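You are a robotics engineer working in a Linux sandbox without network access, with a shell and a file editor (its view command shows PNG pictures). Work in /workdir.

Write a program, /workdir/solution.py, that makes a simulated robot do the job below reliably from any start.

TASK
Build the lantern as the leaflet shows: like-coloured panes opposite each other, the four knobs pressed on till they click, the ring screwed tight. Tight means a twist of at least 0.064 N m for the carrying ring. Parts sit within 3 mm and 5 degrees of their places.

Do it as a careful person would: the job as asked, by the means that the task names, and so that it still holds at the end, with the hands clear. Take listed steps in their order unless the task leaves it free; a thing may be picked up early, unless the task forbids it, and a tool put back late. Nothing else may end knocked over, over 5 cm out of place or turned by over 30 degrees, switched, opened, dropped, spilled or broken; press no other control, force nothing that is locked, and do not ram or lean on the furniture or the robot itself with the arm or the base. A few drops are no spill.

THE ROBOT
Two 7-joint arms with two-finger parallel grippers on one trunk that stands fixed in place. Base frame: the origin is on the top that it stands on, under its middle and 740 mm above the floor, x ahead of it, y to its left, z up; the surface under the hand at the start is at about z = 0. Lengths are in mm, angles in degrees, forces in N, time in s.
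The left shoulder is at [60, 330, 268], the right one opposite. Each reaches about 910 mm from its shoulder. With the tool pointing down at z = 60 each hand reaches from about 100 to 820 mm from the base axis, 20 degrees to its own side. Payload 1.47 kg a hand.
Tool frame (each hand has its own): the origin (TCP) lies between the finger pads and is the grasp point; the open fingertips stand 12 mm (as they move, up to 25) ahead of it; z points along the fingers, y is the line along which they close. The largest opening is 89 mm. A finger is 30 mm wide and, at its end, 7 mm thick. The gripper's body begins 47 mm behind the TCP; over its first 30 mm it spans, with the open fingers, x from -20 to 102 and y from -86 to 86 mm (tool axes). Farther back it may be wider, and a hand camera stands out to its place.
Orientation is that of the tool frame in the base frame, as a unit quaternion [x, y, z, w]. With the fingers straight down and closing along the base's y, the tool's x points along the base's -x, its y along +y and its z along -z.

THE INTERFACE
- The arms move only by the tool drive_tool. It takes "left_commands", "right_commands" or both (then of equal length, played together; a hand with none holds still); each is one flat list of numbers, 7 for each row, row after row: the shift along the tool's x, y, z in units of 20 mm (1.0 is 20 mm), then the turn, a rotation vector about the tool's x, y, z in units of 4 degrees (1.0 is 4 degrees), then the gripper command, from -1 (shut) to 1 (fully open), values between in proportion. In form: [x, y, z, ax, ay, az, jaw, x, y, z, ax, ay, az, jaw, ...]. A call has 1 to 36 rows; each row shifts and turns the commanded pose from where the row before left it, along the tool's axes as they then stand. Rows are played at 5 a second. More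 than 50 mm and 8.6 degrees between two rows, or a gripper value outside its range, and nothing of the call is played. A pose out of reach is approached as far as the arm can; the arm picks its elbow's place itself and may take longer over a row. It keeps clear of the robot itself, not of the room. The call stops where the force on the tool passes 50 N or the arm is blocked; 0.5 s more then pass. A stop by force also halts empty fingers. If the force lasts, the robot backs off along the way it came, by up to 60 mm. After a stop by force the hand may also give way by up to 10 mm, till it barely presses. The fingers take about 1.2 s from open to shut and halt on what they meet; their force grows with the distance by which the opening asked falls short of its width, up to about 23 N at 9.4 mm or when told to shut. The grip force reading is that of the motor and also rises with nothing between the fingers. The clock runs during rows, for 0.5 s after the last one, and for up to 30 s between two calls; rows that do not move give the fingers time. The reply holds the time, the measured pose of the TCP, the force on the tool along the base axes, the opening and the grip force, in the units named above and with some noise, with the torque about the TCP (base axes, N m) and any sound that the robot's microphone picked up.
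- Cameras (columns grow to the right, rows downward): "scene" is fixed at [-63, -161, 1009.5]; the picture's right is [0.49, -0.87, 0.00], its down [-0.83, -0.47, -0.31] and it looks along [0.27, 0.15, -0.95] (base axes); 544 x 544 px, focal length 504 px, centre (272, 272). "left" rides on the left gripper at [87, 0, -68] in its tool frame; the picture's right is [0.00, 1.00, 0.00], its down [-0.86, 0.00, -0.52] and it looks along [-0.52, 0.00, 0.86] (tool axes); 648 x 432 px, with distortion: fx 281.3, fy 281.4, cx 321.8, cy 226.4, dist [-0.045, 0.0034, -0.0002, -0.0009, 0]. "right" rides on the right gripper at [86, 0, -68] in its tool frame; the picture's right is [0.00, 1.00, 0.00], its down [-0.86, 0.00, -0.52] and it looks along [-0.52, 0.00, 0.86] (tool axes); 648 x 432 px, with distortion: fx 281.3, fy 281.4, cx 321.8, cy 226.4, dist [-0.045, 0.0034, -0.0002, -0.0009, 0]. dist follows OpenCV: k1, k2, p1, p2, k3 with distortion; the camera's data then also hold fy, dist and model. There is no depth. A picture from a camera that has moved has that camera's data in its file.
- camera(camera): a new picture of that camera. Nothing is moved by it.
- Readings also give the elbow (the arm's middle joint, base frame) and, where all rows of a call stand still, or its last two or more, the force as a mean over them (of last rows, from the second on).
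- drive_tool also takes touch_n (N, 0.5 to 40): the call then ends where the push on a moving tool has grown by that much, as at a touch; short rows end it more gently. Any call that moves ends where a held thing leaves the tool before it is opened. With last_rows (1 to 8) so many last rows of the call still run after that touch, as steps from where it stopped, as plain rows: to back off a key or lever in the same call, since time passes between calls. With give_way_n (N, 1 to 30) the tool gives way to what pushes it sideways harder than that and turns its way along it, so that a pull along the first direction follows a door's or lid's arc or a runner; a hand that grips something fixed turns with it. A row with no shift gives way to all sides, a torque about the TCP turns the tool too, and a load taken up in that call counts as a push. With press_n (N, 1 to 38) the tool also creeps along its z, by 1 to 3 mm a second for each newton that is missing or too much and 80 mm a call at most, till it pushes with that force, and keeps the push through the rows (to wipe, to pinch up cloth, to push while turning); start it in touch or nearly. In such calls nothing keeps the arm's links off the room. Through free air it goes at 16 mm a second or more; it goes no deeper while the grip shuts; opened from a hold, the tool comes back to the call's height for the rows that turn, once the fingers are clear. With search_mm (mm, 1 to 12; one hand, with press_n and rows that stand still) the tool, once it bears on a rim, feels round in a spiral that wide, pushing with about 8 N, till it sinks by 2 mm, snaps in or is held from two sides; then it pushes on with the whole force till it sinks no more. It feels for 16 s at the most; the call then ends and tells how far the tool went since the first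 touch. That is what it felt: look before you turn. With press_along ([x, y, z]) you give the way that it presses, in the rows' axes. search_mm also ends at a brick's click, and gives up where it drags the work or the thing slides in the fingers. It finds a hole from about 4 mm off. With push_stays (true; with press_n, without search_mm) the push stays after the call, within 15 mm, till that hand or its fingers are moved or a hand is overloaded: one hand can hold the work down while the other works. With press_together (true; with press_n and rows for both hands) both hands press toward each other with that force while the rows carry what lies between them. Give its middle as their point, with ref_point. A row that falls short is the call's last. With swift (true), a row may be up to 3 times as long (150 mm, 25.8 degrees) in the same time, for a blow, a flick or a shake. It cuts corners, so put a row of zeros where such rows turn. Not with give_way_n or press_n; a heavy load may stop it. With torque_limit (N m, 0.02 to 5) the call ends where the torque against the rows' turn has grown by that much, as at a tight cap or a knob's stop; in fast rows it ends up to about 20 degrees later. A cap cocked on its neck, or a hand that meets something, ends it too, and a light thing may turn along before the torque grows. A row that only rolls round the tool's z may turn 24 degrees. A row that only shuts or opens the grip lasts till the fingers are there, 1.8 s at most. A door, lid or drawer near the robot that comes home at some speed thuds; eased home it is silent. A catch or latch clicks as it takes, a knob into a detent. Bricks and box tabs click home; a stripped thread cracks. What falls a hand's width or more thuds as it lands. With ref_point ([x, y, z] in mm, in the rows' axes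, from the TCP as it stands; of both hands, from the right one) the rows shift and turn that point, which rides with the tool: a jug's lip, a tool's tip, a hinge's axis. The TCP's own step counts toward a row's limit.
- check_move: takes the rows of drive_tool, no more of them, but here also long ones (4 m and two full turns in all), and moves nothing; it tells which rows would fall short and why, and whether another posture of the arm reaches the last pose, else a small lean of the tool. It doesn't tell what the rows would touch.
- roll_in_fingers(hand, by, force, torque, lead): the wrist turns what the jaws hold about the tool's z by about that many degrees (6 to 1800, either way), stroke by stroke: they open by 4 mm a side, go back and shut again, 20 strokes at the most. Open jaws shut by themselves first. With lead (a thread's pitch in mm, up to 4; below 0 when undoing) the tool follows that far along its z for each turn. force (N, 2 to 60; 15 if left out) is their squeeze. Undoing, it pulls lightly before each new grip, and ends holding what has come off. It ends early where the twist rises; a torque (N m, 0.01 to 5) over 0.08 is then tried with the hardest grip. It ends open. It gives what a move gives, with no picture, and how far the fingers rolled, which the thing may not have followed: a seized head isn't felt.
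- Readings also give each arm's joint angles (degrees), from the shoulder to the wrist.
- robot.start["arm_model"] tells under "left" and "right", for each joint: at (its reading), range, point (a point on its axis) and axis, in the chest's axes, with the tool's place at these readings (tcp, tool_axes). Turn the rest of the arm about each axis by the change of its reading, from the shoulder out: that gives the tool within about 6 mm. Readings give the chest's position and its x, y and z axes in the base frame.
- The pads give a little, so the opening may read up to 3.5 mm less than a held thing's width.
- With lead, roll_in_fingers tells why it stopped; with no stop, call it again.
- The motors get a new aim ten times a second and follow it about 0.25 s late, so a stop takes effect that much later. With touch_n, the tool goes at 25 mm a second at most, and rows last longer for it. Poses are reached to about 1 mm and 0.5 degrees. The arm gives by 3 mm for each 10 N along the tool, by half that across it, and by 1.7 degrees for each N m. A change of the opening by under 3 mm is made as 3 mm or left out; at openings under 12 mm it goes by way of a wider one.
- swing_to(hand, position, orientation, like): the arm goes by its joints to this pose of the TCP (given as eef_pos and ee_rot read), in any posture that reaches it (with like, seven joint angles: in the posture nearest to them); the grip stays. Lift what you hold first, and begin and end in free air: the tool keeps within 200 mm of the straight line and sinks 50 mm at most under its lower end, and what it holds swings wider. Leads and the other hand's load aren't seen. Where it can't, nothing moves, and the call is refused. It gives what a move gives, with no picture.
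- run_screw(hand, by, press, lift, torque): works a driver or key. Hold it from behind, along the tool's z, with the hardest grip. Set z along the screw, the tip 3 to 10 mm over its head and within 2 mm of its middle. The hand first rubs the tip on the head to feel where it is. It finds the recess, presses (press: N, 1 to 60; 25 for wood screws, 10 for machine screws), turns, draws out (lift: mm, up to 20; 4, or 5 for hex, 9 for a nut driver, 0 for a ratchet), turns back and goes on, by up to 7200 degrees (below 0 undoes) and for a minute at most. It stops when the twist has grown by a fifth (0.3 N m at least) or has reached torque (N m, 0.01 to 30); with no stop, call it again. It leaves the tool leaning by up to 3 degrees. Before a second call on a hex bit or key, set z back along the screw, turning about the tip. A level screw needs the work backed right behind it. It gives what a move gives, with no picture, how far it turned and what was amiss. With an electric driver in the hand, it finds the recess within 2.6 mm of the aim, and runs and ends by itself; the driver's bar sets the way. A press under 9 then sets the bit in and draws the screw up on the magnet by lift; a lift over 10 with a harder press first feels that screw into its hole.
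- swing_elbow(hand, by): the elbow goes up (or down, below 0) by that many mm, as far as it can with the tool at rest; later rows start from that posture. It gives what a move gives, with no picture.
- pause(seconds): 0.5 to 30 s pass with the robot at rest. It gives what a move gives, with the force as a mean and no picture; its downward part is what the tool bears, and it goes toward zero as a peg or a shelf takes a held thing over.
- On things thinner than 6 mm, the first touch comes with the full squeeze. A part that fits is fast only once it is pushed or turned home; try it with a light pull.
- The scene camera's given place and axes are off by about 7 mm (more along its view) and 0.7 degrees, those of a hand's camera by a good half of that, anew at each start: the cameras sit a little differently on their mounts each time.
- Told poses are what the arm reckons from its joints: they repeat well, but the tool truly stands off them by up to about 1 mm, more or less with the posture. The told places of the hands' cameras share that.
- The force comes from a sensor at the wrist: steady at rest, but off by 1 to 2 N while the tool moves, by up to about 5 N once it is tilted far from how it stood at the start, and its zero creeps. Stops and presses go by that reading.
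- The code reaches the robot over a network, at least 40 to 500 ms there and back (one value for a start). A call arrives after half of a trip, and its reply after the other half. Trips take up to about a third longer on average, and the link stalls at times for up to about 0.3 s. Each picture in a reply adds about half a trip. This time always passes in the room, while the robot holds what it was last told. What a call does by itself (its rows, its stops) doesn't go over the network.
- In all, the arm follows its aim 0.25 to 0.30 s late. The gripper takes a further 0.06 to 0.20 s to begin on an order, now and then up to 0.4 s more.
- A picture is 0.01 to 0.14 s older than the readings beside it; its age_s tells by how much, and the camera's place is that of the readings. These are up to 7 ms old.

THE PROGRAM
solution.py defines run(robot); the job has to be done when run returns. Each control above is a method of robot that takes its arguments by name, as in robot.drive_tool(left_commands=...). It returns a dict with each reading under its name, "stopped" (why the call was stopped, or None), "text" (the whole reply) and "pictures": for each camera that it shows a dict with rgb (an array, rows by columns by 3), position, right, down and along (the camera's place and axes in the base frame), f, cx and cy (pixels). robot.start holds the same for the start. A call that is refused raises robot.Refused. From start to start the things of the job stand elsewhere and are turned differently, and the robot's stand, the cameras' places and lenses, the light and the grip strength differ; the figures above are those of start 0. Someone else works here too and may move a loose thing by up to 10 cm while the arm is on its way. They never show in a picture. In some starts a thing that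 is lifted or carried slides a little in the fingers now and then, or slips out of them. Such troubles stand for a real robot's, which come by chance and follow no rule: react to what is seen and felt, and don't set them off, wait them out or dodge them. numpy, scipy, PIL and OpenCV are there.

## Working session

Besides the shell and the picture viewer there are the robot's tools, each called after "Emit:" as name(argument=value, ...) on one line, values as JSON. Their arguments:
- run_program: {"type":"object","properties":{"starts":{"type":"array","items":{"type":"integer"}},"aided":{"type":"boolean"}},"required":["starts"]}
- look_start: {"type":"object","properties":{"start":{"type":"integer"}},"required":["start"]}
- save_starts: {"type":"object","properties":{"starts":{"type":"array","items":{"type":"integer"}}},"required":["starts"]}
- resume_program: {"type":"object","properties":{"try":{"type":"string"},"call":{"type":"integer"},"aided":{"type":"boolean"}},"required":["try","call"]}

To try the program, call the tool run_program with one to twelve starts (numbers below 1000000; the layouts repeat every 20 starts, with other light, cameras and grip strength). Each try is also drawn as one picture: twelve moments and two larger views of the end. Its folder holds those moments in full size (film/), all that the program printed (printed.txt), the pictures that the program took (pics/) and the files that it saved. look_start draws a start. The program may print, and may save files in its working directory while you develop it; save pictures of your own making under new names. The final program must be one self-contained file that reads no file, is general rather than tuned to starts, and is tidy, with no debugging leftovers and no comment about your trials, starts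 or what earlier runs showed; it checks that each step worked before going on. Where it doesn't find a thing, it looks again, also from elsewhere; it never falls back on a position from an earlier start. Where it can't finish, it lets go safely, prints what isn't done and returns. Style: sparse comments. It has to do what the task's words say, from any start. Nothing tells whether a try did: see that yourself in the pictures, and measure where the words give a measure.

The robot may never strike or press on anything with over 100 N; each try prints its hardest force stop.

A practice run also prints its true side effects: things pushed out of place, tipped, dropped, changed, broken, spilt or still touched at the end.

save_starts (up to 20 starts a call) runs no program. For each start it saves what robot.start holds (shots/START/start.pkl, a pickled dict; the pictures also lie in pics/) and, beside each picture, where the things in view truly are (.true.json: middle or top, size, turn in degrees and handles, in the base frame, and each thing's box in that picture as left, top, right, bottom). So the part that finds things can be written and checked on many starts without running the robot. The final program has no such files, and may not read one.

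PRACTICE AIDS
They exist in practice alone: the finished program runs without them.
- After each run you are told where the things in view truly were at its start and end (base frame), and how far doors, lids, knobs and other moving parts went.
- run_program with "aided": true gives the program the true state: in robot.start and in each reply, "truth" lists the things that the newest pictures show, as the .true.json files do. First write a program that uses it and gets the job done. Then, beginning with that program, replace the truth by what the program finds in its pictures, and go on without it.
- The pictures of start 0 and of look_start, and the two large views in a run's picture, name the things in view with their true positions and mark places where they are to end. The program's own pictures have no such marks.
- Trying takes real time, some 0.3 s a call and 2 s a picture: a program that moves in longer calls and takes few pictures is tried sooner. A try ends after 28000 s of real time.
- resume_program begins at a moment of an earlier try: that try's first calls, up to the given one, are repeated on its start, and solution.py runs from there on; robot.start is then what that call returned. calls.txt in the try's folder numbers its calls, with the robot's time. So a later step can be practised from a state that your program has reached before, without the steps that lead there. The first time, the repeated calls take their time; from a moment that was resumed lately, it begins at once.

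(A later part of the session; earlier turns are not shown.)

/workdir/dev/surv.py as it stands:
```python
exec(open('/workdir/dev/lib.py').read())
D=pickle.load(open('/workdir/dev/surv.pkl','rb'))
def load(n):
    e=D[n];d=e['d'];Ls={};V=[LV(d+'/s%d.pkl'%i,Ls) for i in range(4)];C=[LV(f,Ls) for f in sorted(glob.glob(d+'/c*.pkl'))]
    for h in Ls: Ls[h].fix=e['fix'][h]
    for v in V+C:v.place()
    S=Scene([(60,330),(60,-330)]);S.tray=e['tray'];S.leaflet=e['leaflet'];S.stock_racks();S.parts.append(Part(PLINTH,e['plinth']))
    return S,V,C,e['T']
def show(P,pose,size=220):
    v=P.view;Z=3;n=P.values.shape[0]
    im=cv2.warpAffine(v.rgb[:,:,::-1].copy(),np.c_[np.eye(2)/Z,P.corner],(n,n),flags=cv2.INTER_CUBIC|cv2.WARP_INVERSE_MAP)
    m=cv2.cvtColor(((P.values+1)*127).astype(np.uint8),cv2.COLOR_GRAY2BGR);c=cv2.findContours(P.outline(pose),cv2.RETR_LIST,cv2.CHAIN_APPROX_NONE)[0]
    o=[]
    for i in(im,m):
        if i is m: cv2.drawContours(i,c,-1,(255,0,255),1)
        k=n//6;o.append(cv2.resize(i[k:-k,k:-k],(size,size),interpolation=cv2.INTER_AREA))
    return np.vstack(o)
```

```bash
cd /workdir; cat src/p6.py src/p7.py
```

```text
# ---------------------------------------------------------------- grasps

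Grasp = namedtuple('Grasp', 'tool held width opening cost')

# A standing part: how far down its axis the fingertips go, its width there and the opening to come with.
UPRIGHT = {PLINTH: (38.8, 41, 54), BURNER: (16, 42, 56), POST: (75, 14, 32), PANE: (56, 3, 22), ROOF: (42, 24, 44),
           KNOB: (7.5, 16, 28), RING: (23, 6, 26)}
# A lying part: the place on its axis to hold it by, its offset in the fingers and how far they reach past it.
# The first hold leaves the part's foot free, so that it can be fitted.
LYING = {BURNER: [(25, 0, 9)], KNOB: [(13, -7, 5.8)], RING: [(30, 0, 4.2), (6, 10, 5.5)]}


def upright_grasps(part):
    tip, width, opening = UPRIGHT[part.kind]
    held = turn(x=180) @ shift(z=-tip - fingertip(width))
    if part.kind is PLINTH:
        # The jaws seat best on the boss midway between the multiples of 30 degrees.
        return [Grasp(part.pose @ inverse(held @ turn(z=yaw)), held @ turn(z=yaw), width, opening, 0) for yaw in range(15, 360, 30)]
    return [Grasp(part.pose @ turn(z=yaw) @ inverse(held), held, width, opening, 0) for yaw in range(0, 360, part.kind.period)]


def grasp_from_above(part, place, offset, depth, skew, lean, cant, slack, cost):
    frame = flat(*moved(part.pose, (0, 0, place)), heading(part.pose[:3, 2]) + 180 + skew)
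    frame = frame @ turn(y=lean) @ turn(x=cant) @ DOWN @ shift(-offset)
    x, y, z = moved(inverse(frame) @ part.pose, part.kind.points).T
    y = y[(np.abs(x) < 16) & (z < depth + 3)]
    width = np.ptp(y)
    tool = frame @ shift(0, y.min() + width / 2, depth - fingertip(width))
    return Grasp(tool, inverse(tool) @ part.pose, width, width + slack, cost)


def fitting_grasps(part):
    """Grasps in which the part can go straight to its seat, the best first."""
    if part.upright:
        yield from upright_grasps(part)
    elif part.kind is BURNER:
        for cost, (lean, cant) in enumerate(product((-30, -15, -42, 0), (0, -12, 12))):
            yield grasp_from_above(part, *LYING[BURNER][0], 0, lean, cant, 14, cost)
    elif not part.leaning and abs(tilt(part.pose) - part.kind.lying[0]) < 10:
        for slack in (11, 6):
            yield grasp_from_above(part, *LYING[part.kind][0], 0, 0, 0, slack, 11 - slack)


@lru_cache(None)
def variations():
    """Ways of coming at a part, each with its cost, the plainest first."""
    skews = {0: 0, 22: 3.5, 45: 10, 68: 12, 90: 9, 112: 12, 135: 10, 158: 3.5}
    ways = product(skews, (0, 180), (0, 14, -14, 28, -28, 42, -42), (0, 14, -14), (0, 7, -7, 11, -11), (0, 2, 3.5), (11, 6))
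    return sorted((skews[skew] + abs(lean) / 7 + abs(cant) / 4 + offset ** 2 / 40 + less * 1.5 + (11 - slack) * 0.6,
                   skew - half_turn, lean, cant, offset, less, slack) for skew, half_turn, lean, cant, offset, less, slack in ways)


def any_grasps(part):
    """Grasps that will do for laying the part down elsewhere, the best first."""
    if part.upright:
        yield from upright_grasps(part)
    for cost, skew, lean, cant, offset, less, slack in variations():
        for place, shifted, depth in LYING[part.kind]:
            by_socket = part.kind is RING and shifted
            aside = offset / 3 + shifted * np.cos(np.radians(skew)) if by_socket else offset
            grasp = grasp_from_above(part, place, aside, depth - less, skew, lean, cant, slack, cost)
            if grasp.width < 26 if by_socket else not (part.kind is RING and part.leaning and abs(skew) != 90):
                yield grasp


# ---------------------------------------------------------------- routes

Route = namedtuple('Route', 'hand top near goal joints cost grasp', defaults=[None])


def cloud_of(opening, kind=None, held=None):
    """The gripper's points in the tool frame, with those of its load."""
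    points, room = gripper_cloud(round(opening))
    if kind is None:
        return points, room
    return np.vstack([points, moved(held, kind.cloud)]), np.r_[room, np.zeros(len(kind.cloud))]


def room_along(poses, cloud, boxes, least=-np.inf):
    room = 40
    for pose in poses:
        room = clearance(moved(pose, cloud[0]), cloud[1], boxes, room)
        if room < least:
            break
    return room


def follow(hand, joints, poses, boxes):
    """The posture in which the arm ends when it follows the poses from a posture, or None."""
    for pose in poses:
        reached = hand.arm.solve(pose, joints, 12)
        if not len(reached) or np.abs(reached[0] - joints).max() > 40:
            return None
        joints = reached[0]
        if clearance(hand.arm.spine(joints)[1], np.full(10, 45), boxes) < 0:
            return None
    return joints


def plan_route(scene, hand, goal, opening, back, load=(), without=(), slanted=False, least=0.8):
    """The way down from flying height to a pose by way of a pose near it, or None.

    load is (kind, pose in the tool frame); it is kept clear from the near pose up.
    """
    boxes = scene.obstacles(without, hand)
    bare, loaded = cloud_of(opening), cloud_of(opening, *load)
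    room = room_along([goal], bare, boxes)
    postures = hand.postures(goal) if room >= least else []
    axis = -goal[:3, 2]
    inward = UP + 0.5 * turn(z=heading(np.array([340, 0]) - goal[:2, 3]))[:3, 0]
    ways = [(UP, UP)] + [(axis, UP), (axis, axis)] * bool(slanted and 0.5 < axis[2] < 0.99) + [(UP, inward)]
    for first, second in ways if postures else ():
        near = shift(*first * back) @ goal
        rise = max(10, scene.height() + 40 - moved(near, loaded[0])[:, 2].min())
        top = shift(*second * rise / second[2]) @ near
        if (room_along(along(goal, near, 12), bare, boxes, least) < least
                or room_along(along(near, top, 25), loaded, boxes, 3) < 3 or room_along([top], loaded, boxes) < 12
                or first is axis and room_along(along(goal, near, 12)[1:], loaded, boxes, 0) < 0):
            continue
        for posture in postures[:3]:
            joints = follow(hand, posture, along(goal, near, 60) + along(near, top, 60)[1:], scene.in_arms_way(hand))
            if joints is not None:
                cost = hand.arm.strain(posture)[0] + hand.effort(joints) + 2 * max(0, 2 - room)
                return Route(hand, top, near, goal, joints, cost)
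    return None


def easiest(routes, batch=6, shunned=()):
    """The routes that exist, sorted by their cost a few at a time; those like a shunned one come last."""
    def fresh(route):
        alike = sum(apart(route.goal, other.goal) < 12 and length(rotation_between(route.goal, other.goal)) < 18
                    for other in shunned)
        if alike:
            stale.append(route._replace(cost=route.cost + 10 * alike))
        return not alike

    stale, routes = [], filter(fresh, filter(None, routes))
    while some := list(islice(routes, batch)):
        yield from sorted(some, key=lambda route: route.cost)
    yield from sorted(stale, key=lambda route: route.cost)


def pick_routes(scene, hands, part, grasps, least=0.8):
    boxes = scene.obstacles([part])
    back = {POST: 64, PANE: 55, ROOF: 55}.get(part.kind, 50)
    for grasp in grasps:
        if grasp.opening < 88 and all(room_along([grasp.tool], cloud_of(opening), boxes) >= least
                                      for opening in (grasp.width, grasp.opening)):
            for hand in hands:
                load = () if part.kind is PLINTH else (part.kind, grasp.held)
                route = plan_route(scene, hand, grasp.tool, grasp.opening, back, load, [part], part.kind in SMALL, least)
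                if route:
                    yield route._replace(cost=route.cost + grasp.cost, grasp=grasp)


# How a part goes into its seat: how far above it the two first meet, from how far above the seat is looked at,
# how far short the part may stop, the push that tells a touch and the opening that lets go.
Fit = namedtuple('Fit', 'entry hover slack touch release')
FITS = {BURNER: Fit(6, 40, 3.5, 5, 58), POST: Fit(16, 48, 7, 7, 32), PANE: Fit(94, 128, 36, 6, 22),
        ROOF: Fit(14, 110, 6, 7, 44), KNOB: Fit(10, 34, 3.5, 5, 28), RING: Fit(10, 34, 3.5, 5, 48)}


def seat_routes(scene, hand, kind, held, seat):
    for yaw in range(0, 360, kind.period if kind in (POST, PANE, ROOF) else 15):
        yield plan_route(scene, hand, seat @ turn(z=yaw) @ inverse(held), FITS[kind].release, FITS[kind].hover, (kind, held))


def press_routes(scene, hands, knob):
    """Routes that bring shut fingers onto a knob's tip: their side if the tool is level already, else their end."""
    tip = moved(knob.pose, UP * 26)
    ways = [(hand, hand.aim, (-15, 0, fingertip(0) - 12)) for hand in hands if hand.aim[2, 0] > 0.98]
    ways += [(hand, turn(z=yaw) @ DOWN, (0, 3.5, fingertip(0))) for yaw in range(0, 360, 45) for hand in hands]
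    for hand, tool, contact in ways:
        goal = shift(*(tip - moved(tool, contact))) @ tool
        route = plan_route(scene, hand, goal, 0, 16, without=[knob])
        yield route and route._replace(grasp=Grasp(goal, inverse(goal) @ knob.pose, 0, 0, 0))


def vantages(scene, hands, place, distance, load=()):
    """Routes to poses from which a camera looks at a place."""
    for farther, lean in ((0, 8), (30, 20), (70, 31), (130, 20), (200, 31)):
        for yaw, hand in product(range(0, 360, 45), hands):
            tool = flat(*place, yaw) @ turn(y=lean) @ DOWN
            tool = tool @ shift(*-moved(CAMERA, (0, 0, distance + farther)))
            eye = moved(tool, CAMERA[:3, 3])
            if not any(box.hides(eye, place + UP * 8 - eye, 0, 0.85) for box in scene.things()):
                route = plan_route(scene, hand, tool, 89, 0, least=10)
                yield route and route._replace(cost=route.cost + farther / 10)


def rest_routes(scene, later, takers, hand, opening):
    """Routes that lay a hand's load down where each of the takers could later pick it up for fitting."""
    kind, pose = hand.part.kind, hand.part.pose
    slope, height = (0, kind.half[2]) if hand.part.upright else kind.lying
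    places = grid(span(170, 510, 20), span(-420, 420, 20), [25])
    free = np.min([box.distance(places) for box in scene.things() + later.things()], 0)
    costs = np.minimum(free, 110) / -40 + length(places - hand.pose[:3, 3]) / 400 + np.abs(places[:, 1]) / 300
    costs += [1.5 * (scene.level(place) == 0) + 99 * (abs(scene.from_edge(place)) < 32) for place in places]
    points, room = cloud_of(opening, kind, hand.held)
    costs += 99 * (free < 42)
    while costs.min() < 50:
        place = places[np.argmin(costs)]
        costs[length(places - place) < 35] = 99
        for direction in range(0, 360, 45):
            laid = Part(kind, kind.pose((*place[:2], scene.level(place) + height), direction, slope))
            if not all(any(pick_routes(later, [taker], laid, islice(fitting_grasps(laid), 4), 1.1)) for taker in takers):
                continue
            for share in (1, 0.6, 0):
                tool = turn(z=direction) @ turn(y=share * (slope - tilt(pose))) @ turn(z=-heading(pose[:3, 2])) @ pose @ inverse(hand.held)
                tool[:3, 3] += laid.middle - moved(tool @ hand.held, kind.middle)
                tool = raised(tool, scene.level(place) + 1 - (moved(tool, points)[:, 2] - room).min())
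                if moved(tool @ hand.held, kind.points)[:, 2].min() < scene.level(place) + 7:
                    route = plan_route(scene, hand, tool, opening, 45, (kind, hand.held))
                    yield route and route._replace(cost=route.cost + 5 * (1 - share))


# ---------------------------------------------------------------- moving the hands

# Where to feel for a seat: across the fingers and along their closing line.
PROBES = [(0, 0)] + [point[:2] for radius, count in ((2.3, 6), (4.4, 10))
                     for point in sorted(circle(radius, 0, count), key=lambda point: abs(point[1]))]


class Crew:
    """Moves the two hands about the scene, one at a time."""

    def __init__(self, robot):
        self.hands = [Hand(robot, 'left'), Hand(robot, 'right')]
        self.scene = Scene([hand.base for hand in self.hands])
        self.route, self.sweeps = None, 0
        SCENE[0] = self.scene  #D

    def loaded(self):
        return next((hand for hand in self.hands if hand.part), None)

    def cloud(self, hand, sag=0):
        """The hand's points, with its load sunk so far in the fingers."""
        load = (hand.part.kind, shift(z=sag * (hand.part.kind in (POST, PANE))) @ hand.held) if hand.part else ()
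        return cloud_of(max(0, hand.opening), *load)

    def move(self, hand, pose, **options):
        hand.go(pose, **options)
        if hand.stopped:
            raise Failed(f'the {hand.name} hand was stopped ({hand.stopped})')

    def leave(self, hand):
        """Goes back up the way that the hand came."""
        while hand.way_out:
            self.move(hand, hand.way_out[0], step=40)
            hand.way_out.pop(0)

    def fly(self, hand, pose, joints):
        """Swings to a pose at flying height, by way of higher postures if need be."""
        self.leave(hand)
        boxes, cloud = self.scene.obstacles(hand=hand), self.cloud(hand)
        high = hand.postures(flat(340, 230 * hand.side, 440, 135 * hand.side) @ DOWN)[0]
        lifted = [np.r_[high[:4], wrist[4:]] for wrist in (hand.joints, (hand.joints + joints) / 2, joints)]
        aside = hand.postures(hand.parking)[0]
        ways = [[aside]] + [[np.r_[aside[:6], roll]] for roll in (hand.joints[6], joints[6], 0)]
        if not flipped(hand.joints) and not flipped(joints):
            ways = [lifted[1:2], [high], lifted[::2], [lifted[0], high, lifted[2]]] + ways[:1]
        least = min(10, room_along(hand.arm.forward([hand.joints, joints])[0], cloud, boxes) - 1)
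        for stops in [[]] + ways:
            legs = zip([hand.joints, *stops], [*stops, joints])
            path = np.vstack([np.linspace(a, b, int(np.abs(a - b).max() / 4) + 2) for a, b in legs])
            if room_along(hand.arm.forward(path)[0], cloud, boxes, least) >= least:
                if all(map(hand.swing, stops)) and hand.swing(joints, pose):
                    return True
                if hand.stopped:
                    raise Failed(f'the {hand.name} hand was stopped ({hand.stopped})')
        log('   no flight', hand.joints, joints)  #D
        return False

    def park(self, hand):
        if not hand.parked:
            hand.parked = any(self.fly(hand, hand.parking, joints) for joints in hand.postures(hand.parking)[:3])
            if not hand.parked:
                raise Failed(f'the {hand.name} hand cannot get out of the way')

    def cuts_across(self, route):
        """Whether the hand can go straight on to the route's near pose."""
        hand = route.hand
        return (hand.way_out and length(rotation_between(hand.aim, route.near)) < 100 and apart(hand.aim, route.near) < 330
                and all(room_along(along(hand.aim, route.near, 15), self.cloud(hand, sag), self.scene.obstacles(hand=hand), least)
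                        >= least for sag, least in ((0, 6), (27, 0)))
                and follow(hand, hand.joints, along(hand.aim, route.near, 60) + [route.goal],
                           self.scene.in_arms_way(hand)) is not None
                and hand.can_go(route.near, route.goal, route.near, route.top))

    def approach(self, routes):
        """Takes a hand to the near pose of the first of the routes that works."""
        for route in islice(routes, 12):
            hand, self.route = route.hand, route
            log(' route', hand.name, 'cost %.1f' % route.cost, ps(route.goal), route.joints.round())  #D
            self.park(next(other for other in self.hands if other is not hand))
            hand.parked = False
            direct = self.cuts_across(route)
            if direct:
                self.move(hand, route.near, step=40, wait=1)
            elif not (self.fly(hand, route.top, route.joints) and hand.can_go(route.near, route.goal)):
                continue
            hand.way_out = [route.top]
            if hand.part is None:
                hand.open(route.grasp.opening if route.grasp else 89)
            if not direct:
                self.move(hand, route.near, wait=1)
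            if apart(hand.pose, route.near) < 4:
                return route
        raise Failed('no hand can get there')

    def views_of(self, place, count, distance=175, hands=None):
        """Pictures of a place from different sides."""
        def sight(eye):
            return (eye - place) / length(eye - place)

        routes = list(islice(filter(None, vantages(self.scene, hands or self.hands, place, distance)), 14))
        views = []
        while len(views) < count and (routes or not views):
            routes.sort(key=lambda route: route.cost + route.hand.effort(route.joints))
            views.append(self.approach(routes).hand.look('view'))
            routes = [route for route in routes if sight(moved(route.goal, CAMERA[:3, 3])) @ sight(views[-1].origin) < 0.9]
        return views

    def sweep(self):
        """Pictures of the whole table from straight above, from other places than the last times."""
        dx, dy = ((0, 0), (-60, -70), (70, 60), (-60, 60), (70, -70))[self.sweeps % 5]
        self.sweeps += 1
        views = []
        for hand in sorted(self.hands, key=lambda hand: hand.parked):
            for x, y in ((250, 80), (250, 250), (250, 420), (410, 420), (410, 250), (410, 80)):
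                tool = flat(x + dx, (y + dy) * hand.side, self.scene.height() + 180, 90 * hand.side) @ turn(y=31) @ DOWN
                route = plan_route(self.scene, hand, tool @ shift(*-CAMERA[:3, 3]), 89, 0, least=5)
                if route:
                    with suppress(Failed):
                        views.append(self.approach([route]).hand.look('sweep'))
        if not views:
            raise Failed('no hand can look over the table')
        return views

    def ease(self, hand, rest):
        """Backs off until the force on the tool is as it was at rest."""
        hand.aim = hand.pose
        for _ in range(4):
            if length(hand.force - rest) > 2:
                hand.go(shift(*(hand.force - rest) * (0.2, 0.2, 0.42)) @ hand.aim, step=3, wait=1)
                hand.aim = hand.pose

    def press(self, hand, force, rest):
        """Presses straight down for a moment."""
        hand.drive(hand.still(8), press_n=force, press_along=(-UP @ hand.pose[:3, :3]).tolist())
        self.ease(hand, rest)

    def lower(self, hand, goal, fit):
        """Lowers the load into its seat; where it meets a rim, it lifts the load and tries beside it."""
        rest, edge = hand.force, np.inf
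        for across, aside in PROBES:
            seat = shift(*(np.cross(UP, goal[:3, 1]) * across + goal[:3, 1] * aside)) @ goal
            hand.go(raised(seat, fit.entry + 4 if edge == np.inf else edge + 4), step=5, touch_n=fit.touch)
            if not hand.stopped:
                hand.go(raised(seat, fit.entry - 6), step=2, touch_n=fit.touch)
            if not hand.stopped:
                hand.go(raised(seat, -8), step=3.5, touch_n=fit.touch)
            short = hand.pose[2, 3] - goal[2, 3]
            log('  probe %.1f %.1f short by %.1f' % (across, aside, short), hand.force - rest)  #D
            if 2 < short < fit.entry - 2.5:
                self.press(hand, 11, rest)
                short = hand.pose[2, 3] - goal[2, 3]
                log('  pressed, short by %.1f' % short)  #D
            if -fit.slack - 2 < short < min(fit.slack, edge - fit.entry / 3):
                return
            edge = max(short, min(edge - 1, fit.entry))
            self.move(hand, raised(hand.aim, edge + 4 - short), step=4)
            if not -fit.slack < short < fit.entry + max(fit.slack, 8):
                break
        raise Failed(f'the {hand.part.kind.name} does not go into its seat')

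    def let_go(self, hand, opening, state):
        hand.part.pose, hand.part.state = hand.pose @ hand.held, state
        hand.part = None
        hand.grip(opening)
        self.move(hand, between(hand.aim, hand.way_out[0], min(1, 25 / max(1, apart(hand.aim, hand.way_out[0])))), step=8)
        self.move(hand, hand.way_out[0], wait=1)
        hand.way_out.pop(0)
```

```bash
cd /workdir; cat src/p8.py
```

```text
# ---------------------------------------------------------------- finding things

EDGES = {PLINTH: PLINTH_EDGES, POST: POST_EDGES, ROOF: ROOF_EDGES}
TOP_EDGES = {PLINTH: PLINTH_EDGES, POST: POST_TOP_EDGES, PANE: PANE_TOP_EDGES, ROOF: ROOF_EDGES}
# How far a part may be off in the fingers: the reach of the search and the spread of the fit.
PLAY = {POST: ((0, 0, 34), (0.1, 0.1, 5, 0.02, 0.02, 0.1)), ROOF: ((3, 0, 8), (1.5, 0.5, 3, 1, 2, 3))}
LEANS = [(0, 0), (9, 0), (-9, 0), (0, 9), (0, -9)]


class Scout(Crew):
    """Finds the parts with the hands' cameras and keeps track of them."""

    def __init__(self, robot):
        super().__init__(robot)
        self.plinth, self.surveyed = None, False

    def survey(self):
        scene = self.scene
        for hand in self.hands:
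            self.leave(hand)
            hand.open(89)
            views = [hand.look('fingers')]
            hand.grip(35)
            matched = calibrate_on_fingers(hand.lens, views + [hand.look('fingers')])
            log('fingers', matched, hand.lens.fix)  #D
        views = self.sweep()
        scene.parts = []
        scene.tray, scene.leaflet = find_tray(views), find_leaflet(views)
        scene.stock_racks()
        pose = scene.find_plate(views, PLINTH)
        if pose is None:
            raise Failed('the plinth is not seen')
        self.plinth = Part(PLINTH, pose)
        scene.parts.append(self.plinth)
        for hand in sorted(self.hands, key=lambda hand: hand.parked):
            views += self.calibrate(hand)
        scene.parts = [self.plinth]
        scene.tray = find_tray([view.place() for view in views])
        scene.stock_racks()
        scene.tell_colours(views)
        scene.take_stock(views)
        self.surveyed = True
        log('tray', ps(scene.tray), 'leaflet', scene.leaflet is not None and ps(scene.leaflet))  #D

    def calibrate(self, hand):
        before = hand.lens.fix
        for distance in (190, 215, 240):
            views = self.views_of(moved(self.plinth.pose, UP * PLINTH_HEIGHT), 3, distance, [hand])
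            pose = self.scene.find_plate(views, PLINTH)
            if pose is not None:
                self.plinth.pose = pose
                pose, matched = calibrate_on_plinth(hand.lens, views, pose)
                log('calibrated', hand.name, matched, hand.lens.fix, ps(pose))  #D
                if matched > 0.5:
                    self.plinth.pose = pose
                    return views
            hand.lens.fix = before
        raise Failed(f'the {hand.name} camera does not show the plinth well')

    def search(self, part):
        """Looks for a lost part: around where it was, then everywhere."""
        for place in [None] if part.sought or part.pose is None else [np.r_[part.middle[:2], 20], None]:
            part.sought = True
            views = self.sweep() if place is None else self.views_of(place, 3, 290)
            if part.kind in (PLINTH, ROOF):
                pose = self.scene.find_plate(views, part.kind)
                if pose is not None:
                    part.pose, part.state = pose, 'loose'
            else:
                self.scene.take_stock(views)
            if part.state != 'lost':
                return

    def inspect(self, part):
        """Finds from two close pictures how a small part lies."""
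        place = part.middle
        views = self.views_of(place, 2)
        patches = [Patch(view, part.kind, place, self.scene.evidence(view, [part])[part.kind.material]) for view in views]
        found = self.scene.identify(patches, place)
        if found is None:
            part.lose(part.pose)
            raise Failed(f'the {part.kind.name} is no longer where it was')
        part.pose, part.leaning, part.inspected = found.pose, found.leaning, True
        tlog(views[-1], part)  #D

    def sight(self, view, part, pose):
        """Where a picture shows a part that is expected at a pose; None if it is not there."""
        if part.kind is BURNER and part.upright:
            pose, matched = seek_bowl(view, pose, (5, 5, 0), [(0, 0)])
        elif part.kind in SMALL:
            patch = Patch(view, part.kind, moved(pose, part.kind.middle), self.scene.evidence(view, [part])[part.kind.material], 8)
            pose = refine([patch], pose, False).pose
            log('  sight', part.kind.name, ps(pose), 'fill %.2f con %.2f' % (patch.fill(pose), patch.contrast(pose)))  #D
            return pose if patch.fill(pose) > (0.2 if part.kind is BURNER else 0.45) and patch.contrast(pose) > 0.8 else None
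        else:
            boxes = self.scene.things([part] * (part.kind is POST))
            pose, matched = seek_pose(view, EDGES[part.kind], pose, (5, 5, 0), [2.5, 2.5, 0.9, 0.1, 0.1, 1], boxes)
        log('  sight', part.kind.name, ps(pose), 'matched %.2f' % matched)  #D
        return pose if matched > 0.35 else None

    def sight_load(self, hand, view):
        """Corrects how the load sits in the fingers, where the picture shows it clearly."""
        kind, pose = hand.part.kind, view.tool @ hand.held
        if kind is BURNER:
            pose, quality = seek_bowl(view, pose, (3, 3, 4), LEANS)
        elif kind in SMALL:
            mirrored = view.map('dark').clip(0) * (view.map('felt') < 0) * 1.3 - 1
            values = np.maximum(view.map(kind.material), mirrored) * ~view.hidden(view.fingers(), 0)
            patch, pivot = Patch(view, kind, moved(pose, kind.middle), values), shift(z=20)

            def posed(step):
                return view.tool @ pivot @ nudged(np.eye(4), [step[0], step[3], step[1], 0, 3 * step[2], 0]) @ inverse(pivot) @ hand.held

            pose = fit_outline([patch], posed, 4, np.array([0.15, 1.5, 0.8, 6])).pose
            quality = patch.fill(pose)
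        else:
            pose, quality = seek_pose(view, EDGES[kind], pose, *PLAY[kind], Part(kind, pose).boxes() if kind is ROOF else ())
        log('  load', kind.name, (inverse(view.tool) @ pose - hand.held)[:3, 3], rotation_between(hand.held, inverse(view.tool) @ pose), 'q %.2f' % quality)  #D
        if quality > 0.38:
            hand.held = inverse(view.tool) @ pose
        tlog(view, Part(kind, view.tool @ hand.held, state='held'))  #D

    def sight_lantern(self, hand, view):
        """Corrects the place of the lantern from the topmost parts that a picture shows of it."""
        built = self.scene.of(ROOF, 'fitted') or [self.plinth] + self.scene.of(POST, 'fitted')
        frame = self.plinth.pose
        edges = np.vstack([placed(inverse(frame) @ part.pose, TOP_EDGES[part.kind]) for part in built])
        boxes = self.scene.things() + (Part(hand.part.kind, view.tool @ hand.held).boxes() if hand.part else [])
        if view.shows(moved(frame, edges[:, :3]), boxes).sum() < 30:
            return
        fits = []
        for reach, yaw in ((5, 0), (25, 0), (25, 4), (25, -4), (25, 8), (25, -8)):
            if not any(matched > 0.4 for _, matched in fits):
                fits.append(seek_pose(view, edges, frame @ turn(z=yaw), (reach, reach, 0), [2.5, 2.5, 0.9, 0.1, 0.1, 1], boxes))
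        pose, matched = fits[-1] if fits[-1][1] > 0.4 else fits[0]
        log('  lantern', (pose - frame)[:3, 3], '%.1f matched %.2f' % (rotation_between(frame, pose)[2], matched), len(fits))  #D
        if matched < 0.25:
            if all(part.state != 'fitted' for part in self.scene.standing([self.plinth])):
                self.plinth.lose(frame)
            raise Failed('the lantern is not seen where it stood')
        change = flat(*pose[:2, 3], FELT, heading(pose[:3, 0])) @ inverse(frame)
        for part in self.scene.parts:
            if part.state == 'fitted':
                part.pose = change @ part.pose

    def confirm(self, hand, part):
        """Checks that a part sits where it was put, from elsewhere too if the first picture doesn't show it."""
        for views in (lambda: [hand.look('done_' + part.kind.name)],
                      lambda: self.views_of(moved(part.pose, 2 * part.kind.middle), 2, 150, [hand])):
            for view in views():
                tlog(view, part)  #D
                if part.kind is BURNER:
                    pose, matched = seek_bowl(view, part.pose, (5, 5, 0), LEANS)
                else:
                    pose, matched = seek_pose(view, TOP_EDGES[part.kind], part.pose, (3, 3, 0), [1.5, 1.5, 0.9, 0.1, 0.1, 1],
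                                              self.scene.things())
                log('  verify', (pose - part.pose)[:3, 3], 'tilt %.1f matched %.2f' % (tilt(pose), matched))  #D
                if matched > 0.35:
                    if part.kind is BURNER and (tilt(pose) > 5 or apart(pose, part.pose) > 3.5):
                        part.pose, part.state, part.inspected = pose, 'loose', True
                        raise Failed('the burner sits askew')
                    return
        part.lose(part.pose)
        raise Failed(f'the {part.kind.name} is not in its seat')


# ---------------------------------------------------------------- picking up and laying down

class Porter(Scout):
    """Takes parts up and puts them down."""

    def __init__(self, robot):
        super().__init__(robot)
        self.site, self.shunned = None, []

    def routes_to(self, part, grasps, batch=6, keep=None):
        """Routes for picking a part up; the more attempts have failed, the tighter they may be."""
        least = max(-1.0, 0.8 - 0.4 * max(0, len(self.shunned) - 1))
        return easiest(filter(keep, pick_routes(self.scene, self.hands, part, grasps, least)), batch, self.shunned)

    def reach(self, route, part):
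        """Brings the open fingers from the route's near pose around a part."""
        hand, goal = route.hand, part.pose @ inverse(route.grasp.held)
        goal[2, 3] = route.goal[2, 3]
        near = shift(*(route.near - route.goal)[:3, 3]) @ goal
        if room_along(along(goal, near, 12), cloud_of(route.grasp.opening), self.scene.obstacles([part])) < -1.2:
            raise Failed(f'the {part.kind.name} needs another grasp')
        self.move(hand, near)
        hand.way_out.insert(0, near)
        self.move(hand, between(near, goal, 0.35), step=15)
        hand.go(goal, step=4, touch_n=5)
        if apart(hand.pose, goal) > 3:
            part.inspected = False
            raise Failed(f'the fingers meet something on the way to the {part.kind.name}')
        if hand.stopped:
            hand.go(between(hand.aim, near, 0.02))
        return goal

    def grab(self, part, routes, bound_for):
        """Shuts a hand on a part, where it is seen just before."""
        route = self.approach(routes)
        hand, grasp = route.hand, route.grasp
        part.pose = grasp.tool @ grasp.held
        if part.kind is not PANE:
            view = hand.look('grab_' + part.kind.name)
            pose = self.sight(view, part, part.pose)
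            if pose is None and not (part.kind is POST and part.state == 'racked'):
                part.lose(part.pose)
                raise Failed(f'the {part.kind.name} is no longer where it was')
            part.pose = part.pose if pose is None else pose
            tlog(view, part)  #D
        goal = self.reach(route, part)
        hand.grip(0)
        hand.drive(hand.still(1))
        if not max(1.5, grasp.width - 5 if bound_for else 4) < hand.opening < grasp.width + 4:
            part.inspected = False
            if hand.opening < 1.5 and part.kind not in SMALL:
                part.lose(part.pose)
            hand.grip(grasp.opening)
            raise Failed(f'the fingers missed the {part.kind.name}')
        hand.part, hand.bound_for, part.state = part, bound_for, 'held'
        hand.held = inverse(hand.aim) @ goal @ grasp.held
        hand.held[1, 3] = grasp.held[1, 3]
        return hand

    def pick(self, part, routes, bound_for=None):
        hand = self.grab(part, routes, bound_for)
        self.move(hand, between(hand.aim, hand.way_out[0], 0.4), step=5)
        self.move(hand, hand.way_out[0], step=15, wait=1)
        hand.way_out.pop(0)
        if bound_for and part.kind in (KNOB, RING):
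            self.sight_load(hand, hand.look('held_' + part.kind.name))

    def pick_anyhow(self, part):
        """Picks a small part up so that it can be laid down elsewhere; False if no hand can take it."""
        if not any(self.routes_to(part, any_grasps(part), 1)):
            return False
        if not part.inspected:
            self.inspect(part)
        self.pick(part, self.routes_to(part, any_grasps(part), 4))
        return True

    def lay_down(self, hand, takers):
        """Lays a small part on a free place where the takers, or else any hand, can pick it up for fitting."""
        part, opening = hand.part, hand.opening + 14
        later = self.scene.later(part.kind, self.site)
        routes = (easiest(rest_routes(self.scene, later, hands, hand, opening), 3, self.shunned) for hands in (takers, [hand]))
        route = self.approach(chain.from_iterable(routes))
        hand.way_out.insert(0, route.near)
        self.move(hand, raised(route.goal, 22), step=15)
        hand.go(raised(route.goal, -2), step=2.5, touch_n=3)
        part.inspected, part.leaning, part.handy = False, False, True
        self.let_go(hand, opening, 'loose')

    def put_back(self, hand):
        """Returns a post, a pane or the roof to its rack."""
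        part = hand.part
        route = self.approach(easiest(seat_routes(self.scene, hand, part.kind, hand.held, part.home), 4, self.shunned))
        hand.way_out.insert(0, route.near)
        self.lower(hand, route.goal, FITS[POST])
        self.let_go(hand, FITS[part.kind].release, 'racked')
```

```bash
cd /workdir; cat src/p9.py
```

```text
# ---------------------------------------------------------------- the job

PITCH = 1
TIGHT = 0.095


class Seat:
    """A place in the plinth's frame, and the part that has been put there."""

    def __init__(self, kind, pose, red=False):
        self.kind, self.pose, self.red = kind, pose, red
        self.part, self.fast, self.misses, self.turned = None, False, 0, 0

    @property
    def filled(self):
        return self.part is not None and self.part.state == 'fitted'

    @property
    def done(self):
        return self.filled and (self.fast or self.kind not in (KNOB, RING))


def lantern_seats():
    return ([Seat(BURNER, shift(z=PLINTH_HEIGHT))]
            + [Seat(POST, shift(43 * i, 43 * j, 22)) for i, j in CORNERS]
            + [Seat(PANE, turn(z=yaw) @ shift(0, 43, PLINTH_HEIGHT), yaw % 180 > 0) for yaw in (90, 270, 0, 180)]
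            + [Seat(ROOF, shift(z=132.5))]
            + [Seat(KNOB, shift(43 * i, 43 * j, 138)) for i, j in CORNERS]
            + [Seat(RING, shift(z=193))])


class Job(Porter):
    """Builds the lantern, one step after the other."""

    def __init__(self, robot):
        super().__init__(robot)
        self.refused = robot.Refused
        self.seats, self.tidied = lantern_seats(), []

    # ---- the plinth and the room around it

    def choose_site(self):
        """A place on the tray for the lantern, square to it and as far from the small parts as can be."""
        scene = self.scene
        small = scene.small_parts()
        stuck = [part for part in small if not any(self.routes_to(part, any_grasps(part), 1))]
        yaw = 90 * round(heading((inverse(scene.tray) @ self.plinth.pose)[:3, 0]) / 90)

        def cost(site):
            gaps = [(block(site, 64, 0, 99).distance(part.middle) - part.kind.half.max(), part in stuck) for part in small]
            return (((site[0, 3] - 300) / 25) ** 2 + (site[1, 3] / 90) ** 2 + apart(site, self.plinth.pose) / 150
                    + sum((1 + 9 * hard) * (3 * (gap < 10) + 2 * ramp(gap, 70, 10)) for gap, hard in gaps))

        def works(site):
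            posts = [box for seat in self.seats if seat.kind is POST for box in Part(POST, site @ seat.pose).boxes()]
            grasps = [upright_grasps(pane)[0].tool for pane in scene.of(PANE)]
            return (block(site, 64, 0, 99).distance(moved(scene.tray, (*PEGS[0], 20))) > 10
                    and room_along(grasps, cloud_of(22), posts) > 3)

        sites = [scene.tray @ flat(x, y, FELT, yaw) for x in span(-40, 40, 10) for y in span(-60, 70, 10)]
        return next(filter(works, sorted(sites, key=cost)))

    def on_site(self, part):
        points = moved(part.pose, part.kind.points)
        return clearance(points, np.full(len(points), 8), Part(LANTERN, self.site).boxes()) < 0

    def tidy(self, stage):
        """Takes up a small part that lies on the site, or that could not be taken once the lantern stands."""
        for part in self.scene.small_parts():
            if not part.handy:
                later, grasps = self.scene.later(part.kind, self.site), chain(fitting_grasps(part), any_grasps(part))
                part.handy = not self.on_site(part) and any(pick_routes(later, self.hands, part, grasps, 1.1))
                log('TIDY', part.kind.name, part.middle) if not part.handy else None  #D
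                if not part.handy and len(self.shunned) < 4 and self.pick_anyhow(part):
                    return
        self.tidied.append(stage)

    def plan(self):
        self.site = self.choose_site()
        log('SITE', ps(self.site), 'plinth', ps(self.plinth.pose))  #D

    def carry_ways(self, tool, held):
        """Low ways on which the plinth can be carried to its site."""
        end = min((self.site @ turn(z=yaw) @ inverse(held) for yaw in range(0, 360, 90)),
                  key=lambda pose: length(rotation_between(tool, pose)))
        cloud, boxes = cloud_of(42, PLINTH, held), self.scene.obstacles([self.plinth])
        least = min(3, room_along([tool], cloud, self.scene.stand + self.scene.bases) - 0.5)
        for height in (12, 26, 48, 80, 125):
            first = raised(tool, FELT + height - moved(tool @ held, PLINTH.points)[:, 2].min())
            last = raised(end, height)
            turned, shifted = shift(*(first - last)[:3, 3]) @ last, shift(*(last - first)[:3, 3]) @ first
            for way in ([first, last], [first, shifted, last], [first, turned, last]):
                poses = [pose for a, b in zip(way, way[1:]) for pose in along(a, b, 10)]
                if room_along(poses, cloud, boxes, least) >= least:
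                    yield way + [end]

    def set_plinth(self):
        scene, plinth = self.scene, self.plinth
        if plinth.state == 'lost':
            self.search(plinth)
        if plinth.state == 'lost':
            raise Failed('the plinth is not found')
        if any(map(self.on_site, scene.small_parts())):
            self.site, self.tidied = None, []
            raise Failed('the site is not free')

        def carries(route):
            way = next(self.carry_ways(route.goal, route.grasp.held), None)
            poses = way and [pose for a, b in zip([route.top] + way, way) for pose in along(a, b, 60)]
            return way and follow(route.hand, route.joints, poses, scene.in_arms_way(route.hand)) is not None

        hand = self.loaded() or self.grab(plinth, filter(carries, self.routes_to(plinth, upright_grasps(plinth), 8)), plinth)
        way = next((way for way in self.carry_ways(hand.aim, hand.held) if hand.can_go(*way)), None)
        if way is None:
            self.set_down(hand)
            raise Failed('the plinth cannot be carried to its site')
        for pose, step in zip([raised(hand.aim, 8)] + way[:-1], (1.5, 4, 10, 10)):
            hand.way_out = [raised(pose, 50), raised(pose, 150)]
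            self.move(hand, pose, step=step, twist=3)
        self.set_down(hand)
        pose = self.sight(hand.look('plinth_down'), plinth, plinth.pose)
        if pose is None or apart(pose, self.site) > 10:
            plinth.lose(plinth.pose)
            raise Failed('the plinth is not on its site')
        self.site = plinth.pose = flat(*pose[:2, 3], FELT, heading(pose[:3, 0]))
        plinth.state = 'fitted'

    def set_down(self, hand):
        """Lowers the load until what is under it bears it, and lets go."""
        lowest = moved(hand.aim @ hand.held, hand.part.kind.points)[:, 2].min()
        hand.go(raised(hand.aim, -4 - lowest), step=3, touch_n=9 if hand.part is self.plinth else 4)
        hand.way_out = [raised(hand.aim, 55), raised(hand.aim, 170)]
        self.let_go(hand, hand.opening + 16, 'loose')

    # ---- fitting parts

    def can_fit(self, hand, held, seat):
        return any(seat_routes(self.scene, hand, seat.kind, held, self.plinth.pose @ seat.pose))

    def fetch(self, seat):
        """Picks up a part for a seat, or one that has to be laid down handier first."""
        kind, known = seat.kind, {}

        def suitable(*states):
            return [part for part in self.scene.of(kind, *states) if part.red == seat.red]

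        def fits(route):
            key = route.hand, tuple(np.round(route.grasp.held[:3].ravel() * 3))
            if key not in known:
                known[key] = self.can_fit(route.hand, route.grasp.held, seat)
            return known[key]

        def routes(part):
            return self.routes_to(part, fitting_grasps(part), 6, fits)

        parts = suitable('loose', 'racked')
        options = [(route.cost - 3 * part.inspected, index) for index, part in enumerate(parts) for route in islice(routes(part), 1)]
        if options:
            part = parts[min(options)[1]]
            return self.pick(part, routes(part), seat) if part.inspected or kind not in SMALL else self.inspect(part)
        if kind in SMALL and any(self.pick_anyhow(part) for part in sorted(parts, key=lambda part: not part.inspected)):
            return
        for part in parts:
            if kind in SMALL and not part.inspected:
                return self.inspect(part)
        for part in suitable('lost')[:1]:
            self.search(part)
        raise Failed(f'no {kind.name} can be taken')

    def put_down(self, hand):
        """Lays a small part down for a hand that can fit it."""
        seat = next(seat for seat in self.seats if not seat.done)
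        takers = self.hands
        if seat.kind is hand.part.kind and self.plinth.state == 'fitted':
            model = Part(seat.kind, seat.kind.pose((0, 0, 0), 0, seat.kind.lying[0]))
            held = next(fitting_grasps(model)).held
            takers = [taker for taker in sorted(self.hands, key=lambda other: other is not hand) if self.can_fit(taker, held, seat)][:1]
        self.lay_down(hand, takers)

    def mount(self, seat):
        """Fits the part in the hand to its seat."""
        hand, fit = self.loaded(), FITS[seat.kind]
        part = hand.part
        seat.misses += 1
        if part.kind in SMALL and seat.misses % 2 == 0:
            hand.bound_for = None
        routes = seat_routes(self.scene, hand, part.kind, hand.held, self.plinth.pose @ seat.pose)
        route = self.approach(easiest(routes, 12, self.shunned))
        place = seat.pose @ turn(z=heading((inverse(self.plinth.pose @ seat.pose) @ route.goal @ hand.held)[:3, 0]))
        view = hand.look('over_' + part.kind.name)
        if part.kind in (BURNER, POST, ROOF):
            self.sight_load(hand, view)
        else:  #D
            tlog(view, Part(part.kind, view.tool @ hand.held, state='held'))  #D
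        self.sight_lantern(hand, view)
        goal = self.plinth.pose @ place @ inverse(hand.held)
        near = raised(goal, fit.hover)
        self.move(hand, near)
        hand.way_out.insert(0, near)
        hand.heard = ''
        self.lower(hand, goal, fit)
        seat.part, seat.fast, seat.turned = part, 'snap' in hand.heard and part.kind is KNOB, 0
        self.let_go(hand, fit.release, 'fitted')
        part.pose = self.plinth.pose @ place
        if part.kind not in (KNOB, RING):
            self.confirm(hand, part)
        else:  #D
            tlog(hand.look('done_' + part.kind.name), part)  #D

    def click(self, seat):
        """Presses a knob home with the shut fingers."""
        knob = seat.part
        route = self.approach(easiest(press_routes(self.scene, self.hands, knob), 1, self.shunned))
        hand = route.hand
        if route.goal[2, 2] < -0.9:
            self.sight_lantern(hand, hand.look('press'))
        goal = knob.pose @ inverse(route.grasp.held)
        hand.way_out.insert(0, raised(goal, 16))
        self.move(hand, hand.way_out[0])
        rest = hand.force
        hand.go(raised(goal, -8), step=2, touch_n=4)
        log('  tip at %.1f' % (hand.pose[2, 3] - goal[2, 3]))  #D
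        if not hand.stopped:
            knob.lose(knob.pose)
            raise Failed('the knob is not on its pin')
        before, hand.heard = hand.pose[2, 3], ''
        for force in (25, 32, 38):
            if not hand.heard:
                self.press(hand, force, rest)
        if 'snap' not in hand.heard:
            self.move(hand, raised(goal, 6), step=4)
            hand.go(raised(goal, -8), step=2, touch_n=4)
            log('  tip now at %.1f' % (hand.pose[2, 3] - goal[2, 3]))  #D
            if not hand.stopped or hand.pose[2, 3] > max(before - 1.2, goal[2, 3] - 1.5):
                raise Failed('the knob does not click')
        seat.fast = True
        self.move(hand, hand.way_out[0], step=8)
        hand.way_out.pop(0)

    def stroke(self, hand, rest, most):
        """Turns the ring, in small steps where it resists; gives the angle and whether it is tight."""
        start, angle, careful, twists = hand.aim, 0, 0, [0]
        while angle < (most + 20 if careful else most - 3):
            if careful:
                hand.go(hand.aim @ turn(z=1.2), wait=2)
                careful -= 1
                twists.append(hand.torque[2] - rest)
                if twists[-1] > 1.5 * TIGHT or min(twists[-2:]) > TIGHT:
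                    return angle, True
            else:
                step = min(60, most - angle)
                hand.go(hand.aim @ shift(z=PITCH * step / 400) @ turn(z=step), twist=10, torque_limit=0.05)
                careful = 30 if hand.stopped else 0
            angle = (rotation_between(start, hand.aim)[2] + 90) % 360 - 90
        return angle, False

    def screw(self, seat):
        """Turns the ring down by its hoop, stroke by stroke, until it is tight."""
        ring = seat.part
        route = self.approach(self.routes_to(ring, [grasp._replace(opening=46) for grasp in upright_grasps(ring)], 4))
        hand, ring.pose = route.hand, route.grasp.tool @ route.grasp.held
        view = hand.look('ring')
        self.sight_lantern(hand, view)
        tlog(view, ring)  #D
        self.reach(route, ring)
        for _ in range(20):
            if hand.roll > 60:
                for _ in range(2):
                    self.move(hand, hand.aim @ turn(z=-90), twist=22)
            hand.drive(hand.still(3))
            rest = hand.torque[2]
            hand.grip(0)
            if hand.opening < 3:
                hand.grip(46)
                ring.lose(ring.pose)
                raise Failed('the ring is not on its thread')
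            angle, tight = self.stroke(hand, rest, min(180, 95 - hand.roll))
            seat.turned += angle
            ring.pose = ring.pose @ shift(z=-PITCH * angle / 360) @ turn(z=-angle)
            hand.grip(46)
            log('  turned %.0f' % seat.turned, tight, 'roll %.0f' % hand.roll)  #D
            if tight:
                tlog(hand.look('tight'), ring)  #D
                seat.fast = seat.turned > 3 * 360
                break
        if not seat.fast:
            raise Failed('the ring does not go down on its thread')

    # ---- the order of the steps

    def next_step(self):
        """The first thing that remains to be done, with its arguments; None once the lantern is built."""
        hand = self.loaded()
        seat = next((seat for seat in self.seats if not seat.done), None)
        if not self.surveyed:
            return self.survey,
        if hand and hand.part is self.plinth:
            return self.set_plinth,
        if hand:
            return (self.mount, hand.bound_for) if hand.bound_for and self.plinth.state == 'fitted' else (self.put_down, hand)
        if seat is None:
            return None
        for part in self.scene.parts:
            if part.state == 'lost' and not part.sought:
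                return self.search, part
        if self.site is None:
            return self.plan,
        stage = seat.kind if self.plinth.state == 'fitted' else PLINTH
        if stage not in self.tidied + [POST, KNOB, RING]:
            return self.tidy, stage
        if stage is PLINTH:
            return self.set_plinth,
        if not seat.filled:
            return self.fetch, seat
        return self.click if seat.kind is KNOB else self.screw, seat

    def progress(self):
        return self.surveyed + (self.surveyed and self.plinth.state == 'fitted') + sum(seat.done for seat in self.seats)

    def build(self):
        """Takes the steps until the lantern stands or too many of them have led nowhere."""
        best, steps, failures, trouble = 0, 0, 0, 'the steps lead nowhere'
        while step := self.next_step():
            if steps > 45 or failures > 12:
                raise Failed(trouble)
            steps, self.route = steps + 1, None
            for hand in self.hands:
                hand.may_flip = failures > 3
            log('STEP', step[0].__name__, *[getattr(getattr(a, 'kind', a), 'name', '') for a in step[1:]], '@%.0f' % self.hands[0].reply['time'])  #D
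            try:
                step[0](*step[1:])
            except (Failed, self.refused) as error:
                log('FAILED', error)  #D
                failures, trouble = failures + 1, error
                self.shunned += [self.route] * bool(self.route)
            if self.progress() > best:
                best, steps, failures, self.shunned = self.progress(), 0, 0, []

    def finish(self):
        """Puts down what is still held and takes the hands away."""
        for attempt in range(4):
            with suppress(Failed, self.refused):
                hand = self.loaded()
                if hand and (hand.part is self.plinth or attempt > 1):
                    self.set_down(hand)
                elif hand and hand.part.kind in SMALL:
                    self.lay_down(hand, [])
                elif hand:
                    self.put_back(hand)
                for hand in self.hands:
                    self.park(hand)

    def undone(self):
        return ', '.join(dict.fromkeys(seat.kind.name for seat in self.seats if not seat.done))


def run(robot):
    job = Job(robot)
    try:
        job.build()
    except Failed as error:
        print(f'Not done: {job.undone()} ({error}).')
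    finally:
        job.finish()
```

```bash
cd /workdir; cat dev/mock.py; cat dev/t40.py; cat dev/mk39.py; tail -3 /tmp/m1.txt | cut -c1-600; tail -3 /tmp/m2.txt | cut -c1-600
```

```text
# dry run of the planning on the surveyed layouts: python3 dev/mock.py [-v] n...
exec(open('/workdir/dev/surv.py').read())
SCENE=[None];KN={k.name:k for k in SMALL};OUT=[]
def log(*a):
    s=' '.join(map(str,a))
    if VERB[0]: print(s)
    if s.startswith(('FAILED','SITE','TIDY')): OUT.append(s[:60])
class MH(Hand):
    def go(s,pose,step=30,twist=8,wait=0,**o):
        for p in along(s.aim,pose,50)[1:]:
            j=s.arm.solve(p,s.joints,14)
            if len(j): s.joints=j[0]
            else: OUT.append('IK? '+s.name+ps(p))
        s.aim=s.pose=pose;s.stopped='touch' if o.get('touch_n')==4 else None
    def drive(s,rows,**o): s.heard='snap'
    def can_go(s,*p): return True
    def grip(s,w): s.opening=w if w else s.expect
    def swing(s,j,pose=None): s.stopped=None;s.aim=s.pose=s.arm.forward(j)[0][0] if pose is None else pose;s.joints=j;s.swings+=1;return True
    def look(s,tag=''):
        class V: origin=moved(s.pose,CAMERA[:3,3]);tool=s.pose
        return V
    swings=0;expect=0
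Hand=MH
class MJ(Job):
    def survey(s):
        S,V,C,T=load(s.n)
        for k,p,l in pickle.load(open('/workdir/dev/found.pkl','rb'))[s.n]:
            S.parts.append(Part(KN[k],p));S.parts[-1].leaning=l
        s.scene.tray,s.scene.leaflet,s.scene.parts=S.tray,S.leaflet,S.parts
        for p in S.of(PANE)[:2]: p.red=True
        s.plinth=S.of(PLINTH)[0];s.surveyed=True
    def inspect(s,p): s.views_of(p.middle,2);p.inspected=True
    def sight(s,v,part,pose): return s.site if part is s.plinth and s.carried else pose
    carried=False
    def set_down(s,h): Job.set_down(s,h);s.carried=True
    def sight_load(s,*a): pass
    sight_lantern=confirm=sight_load
    def reach(s,route,part):
        route.hand.expect=route.grasp.width
        if part.kind in SMALL and part.state!='fitted': OUT.append('%s%s%.0f'%(route.hand.name[0].upper(),part.kind.name[0],route.cost))
        return Job.reach(s,route,part)
    def lower(s,h,goal,fit): h.go(goal);h.heard='';OUT.append('>') if h.part.kind in SMALL else None
    def lay_down(s,h,t):
        p=h.part;up=p.upright;Job.lay_down(s,h,t);m=p.middle;k=p.kind;sl,ht=(0,k.half[2]) if up else k.lying
        p.pose=k.pose((*m[:2],s.scene.level(m)+ht),heading(p.pose[:3,2]),sl);OUT.append('(%.0f,%.0f)'%tuple(m[:2]))
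    def stroke(s,h,r,m): h.go(h.aim@turn(z=m/2));h.go(h.aim@turn(z=m/2));return m,s.seats[-1].turned>1500
    def search(s,p): p.sought=True
if __name__=='__main__':
  a=sys.argv[1:]
  if '-v' in a: VERB[0]=1;a.remove('-v')
  for n in [int(x) for x in a] or sorted(D):
    class RB:
        start=pickle.load(open('/workdir/shots/%d/start.pkl'%(n%20),'rb'))
        class Refused(Exception): pass
    J=MJ(RB);J.n=n;OUT.clear();t0=time.time()
    try: J.build();r='OK'
    except Failed as e: r='FAIL %s: %s'%(e,J.undone())
    J.finish()
    print(n,r,'%.0fs'%(time.time()-t0),'swings',sum(h.swings for h in J.hands),' '.join(OUT)[:900],flush=True)
exec(open('/workdir/dev/lib.py').read())
for run,n in(('018_start65',61),('018_start68',71)):
    v=RV(run,n);print(v.state[v.hand+'_joint angles'])
class RB:
    start=pickle.load(open('/workdir/shots/5/start.pkl','rb'))
H=[Hand(RB,h) for h in('left','right')]
v=RV('018_start65',61);S=SC(v);roof=S.of(ROOF)[0]
for g in upright_grasps(roof):
    for h in H:
        r=plan_route(S,h,g.tool,g.opening,55,(ROOF,g.held),[roof])
        print(h.name,ps(g.tool),room_along([g.tool],cloud_of(44),S.obstacles([roof],h)),[p.round() for p in h.postures(g.tool)],r and (r.cost,r.joints.round()))
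for h in H: print(h.arm.points.round(),h.arm.limits.T)
exec(open('/workdir/dev/mock.py').read().split("if __name__")[0])
def mk(n):
    class RB:
        start=pickle.load(open('/workdir/shots/%d/start.pkl'%(n%20),'rb'))
        class Refused(Exception): pass
    J=MJ(RB);J.n=n;J.survey();return J
23 OK 168s swings 43 SITE (330.3 55.2 12.0 | yaw 0.1 tilt 0.0 dir 93) plinth (196 TIDY knob [193.2  145.99   8.  ] TIDY knob [193.2  145.99   8.  ] Rb3 > TIDY knob [193.2  145.99   8.  ] TIDY knob [193.2  145.99   8.  ] Rk4 > Rk14 (290,220) Rk2 > Rk4 (290,220) Rk1 > Rk11 (250,220) Lk11 > Rr12 (290,220) Rr1 >
24 OK 61s swings 42 SITE (302.9 143.1 12.0 | yaw 1.8 tilt 0.0 dir 101) plinth (2 Rb2 > Lk3 > Lk3 > Lk14 (250,-0) Rk2 > Rk7 (250,-0) Lk4 > Lr6 (250,0) Lr2 >
25 OK 73s swings 48 SITE (318.0 -15.5 12.0 | yaw 1.3 tilt 0.0 dir -99) plinth (2 Lb18 (190,-0) Lb5 > Rk2 > Lk2 > Lk1 (190,40) Rk3 > Lk9 (190,80) Lk1 > Lr1 >
32 OK 64s swings 34 SITE (290.1 86.2 12.0 | yaw -0.1 tilt 0.0 dir 104) plinth (2 Rb2 > Rk1 > Rk12 (170,-80) Rk2 > Rk0 (510,-300) Rk1 > Lk7 (170,-80) Lk1 > Lr5 (510,-100) Lr2 >
34 OK 91s swings 55 SITE (260.9 34.3 12.0 | yaw -0.2 tilt 0.0 dir 9) plinth (168 Rb1 > Rk0 > Lk11 (210,-100) Lk1 > Lk2 (230,-100) Lk1 > Lk23 (250,160) Lk7 > Rr18 (230,-100) Lr2 >
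35 OK 64s swings 52 SITE (282.0 -22.7 12.0 | yaw -0.0 tilt 0.0 dir -123) plinth  Lb0 (290,100) Rb3 > Rk2 > Lk10 (210,120) Lk2 > Rk11 (210,120) Rk1 > Lk1 (210,120) Rk3 > Rr5 (250,120) Rr1 >
```

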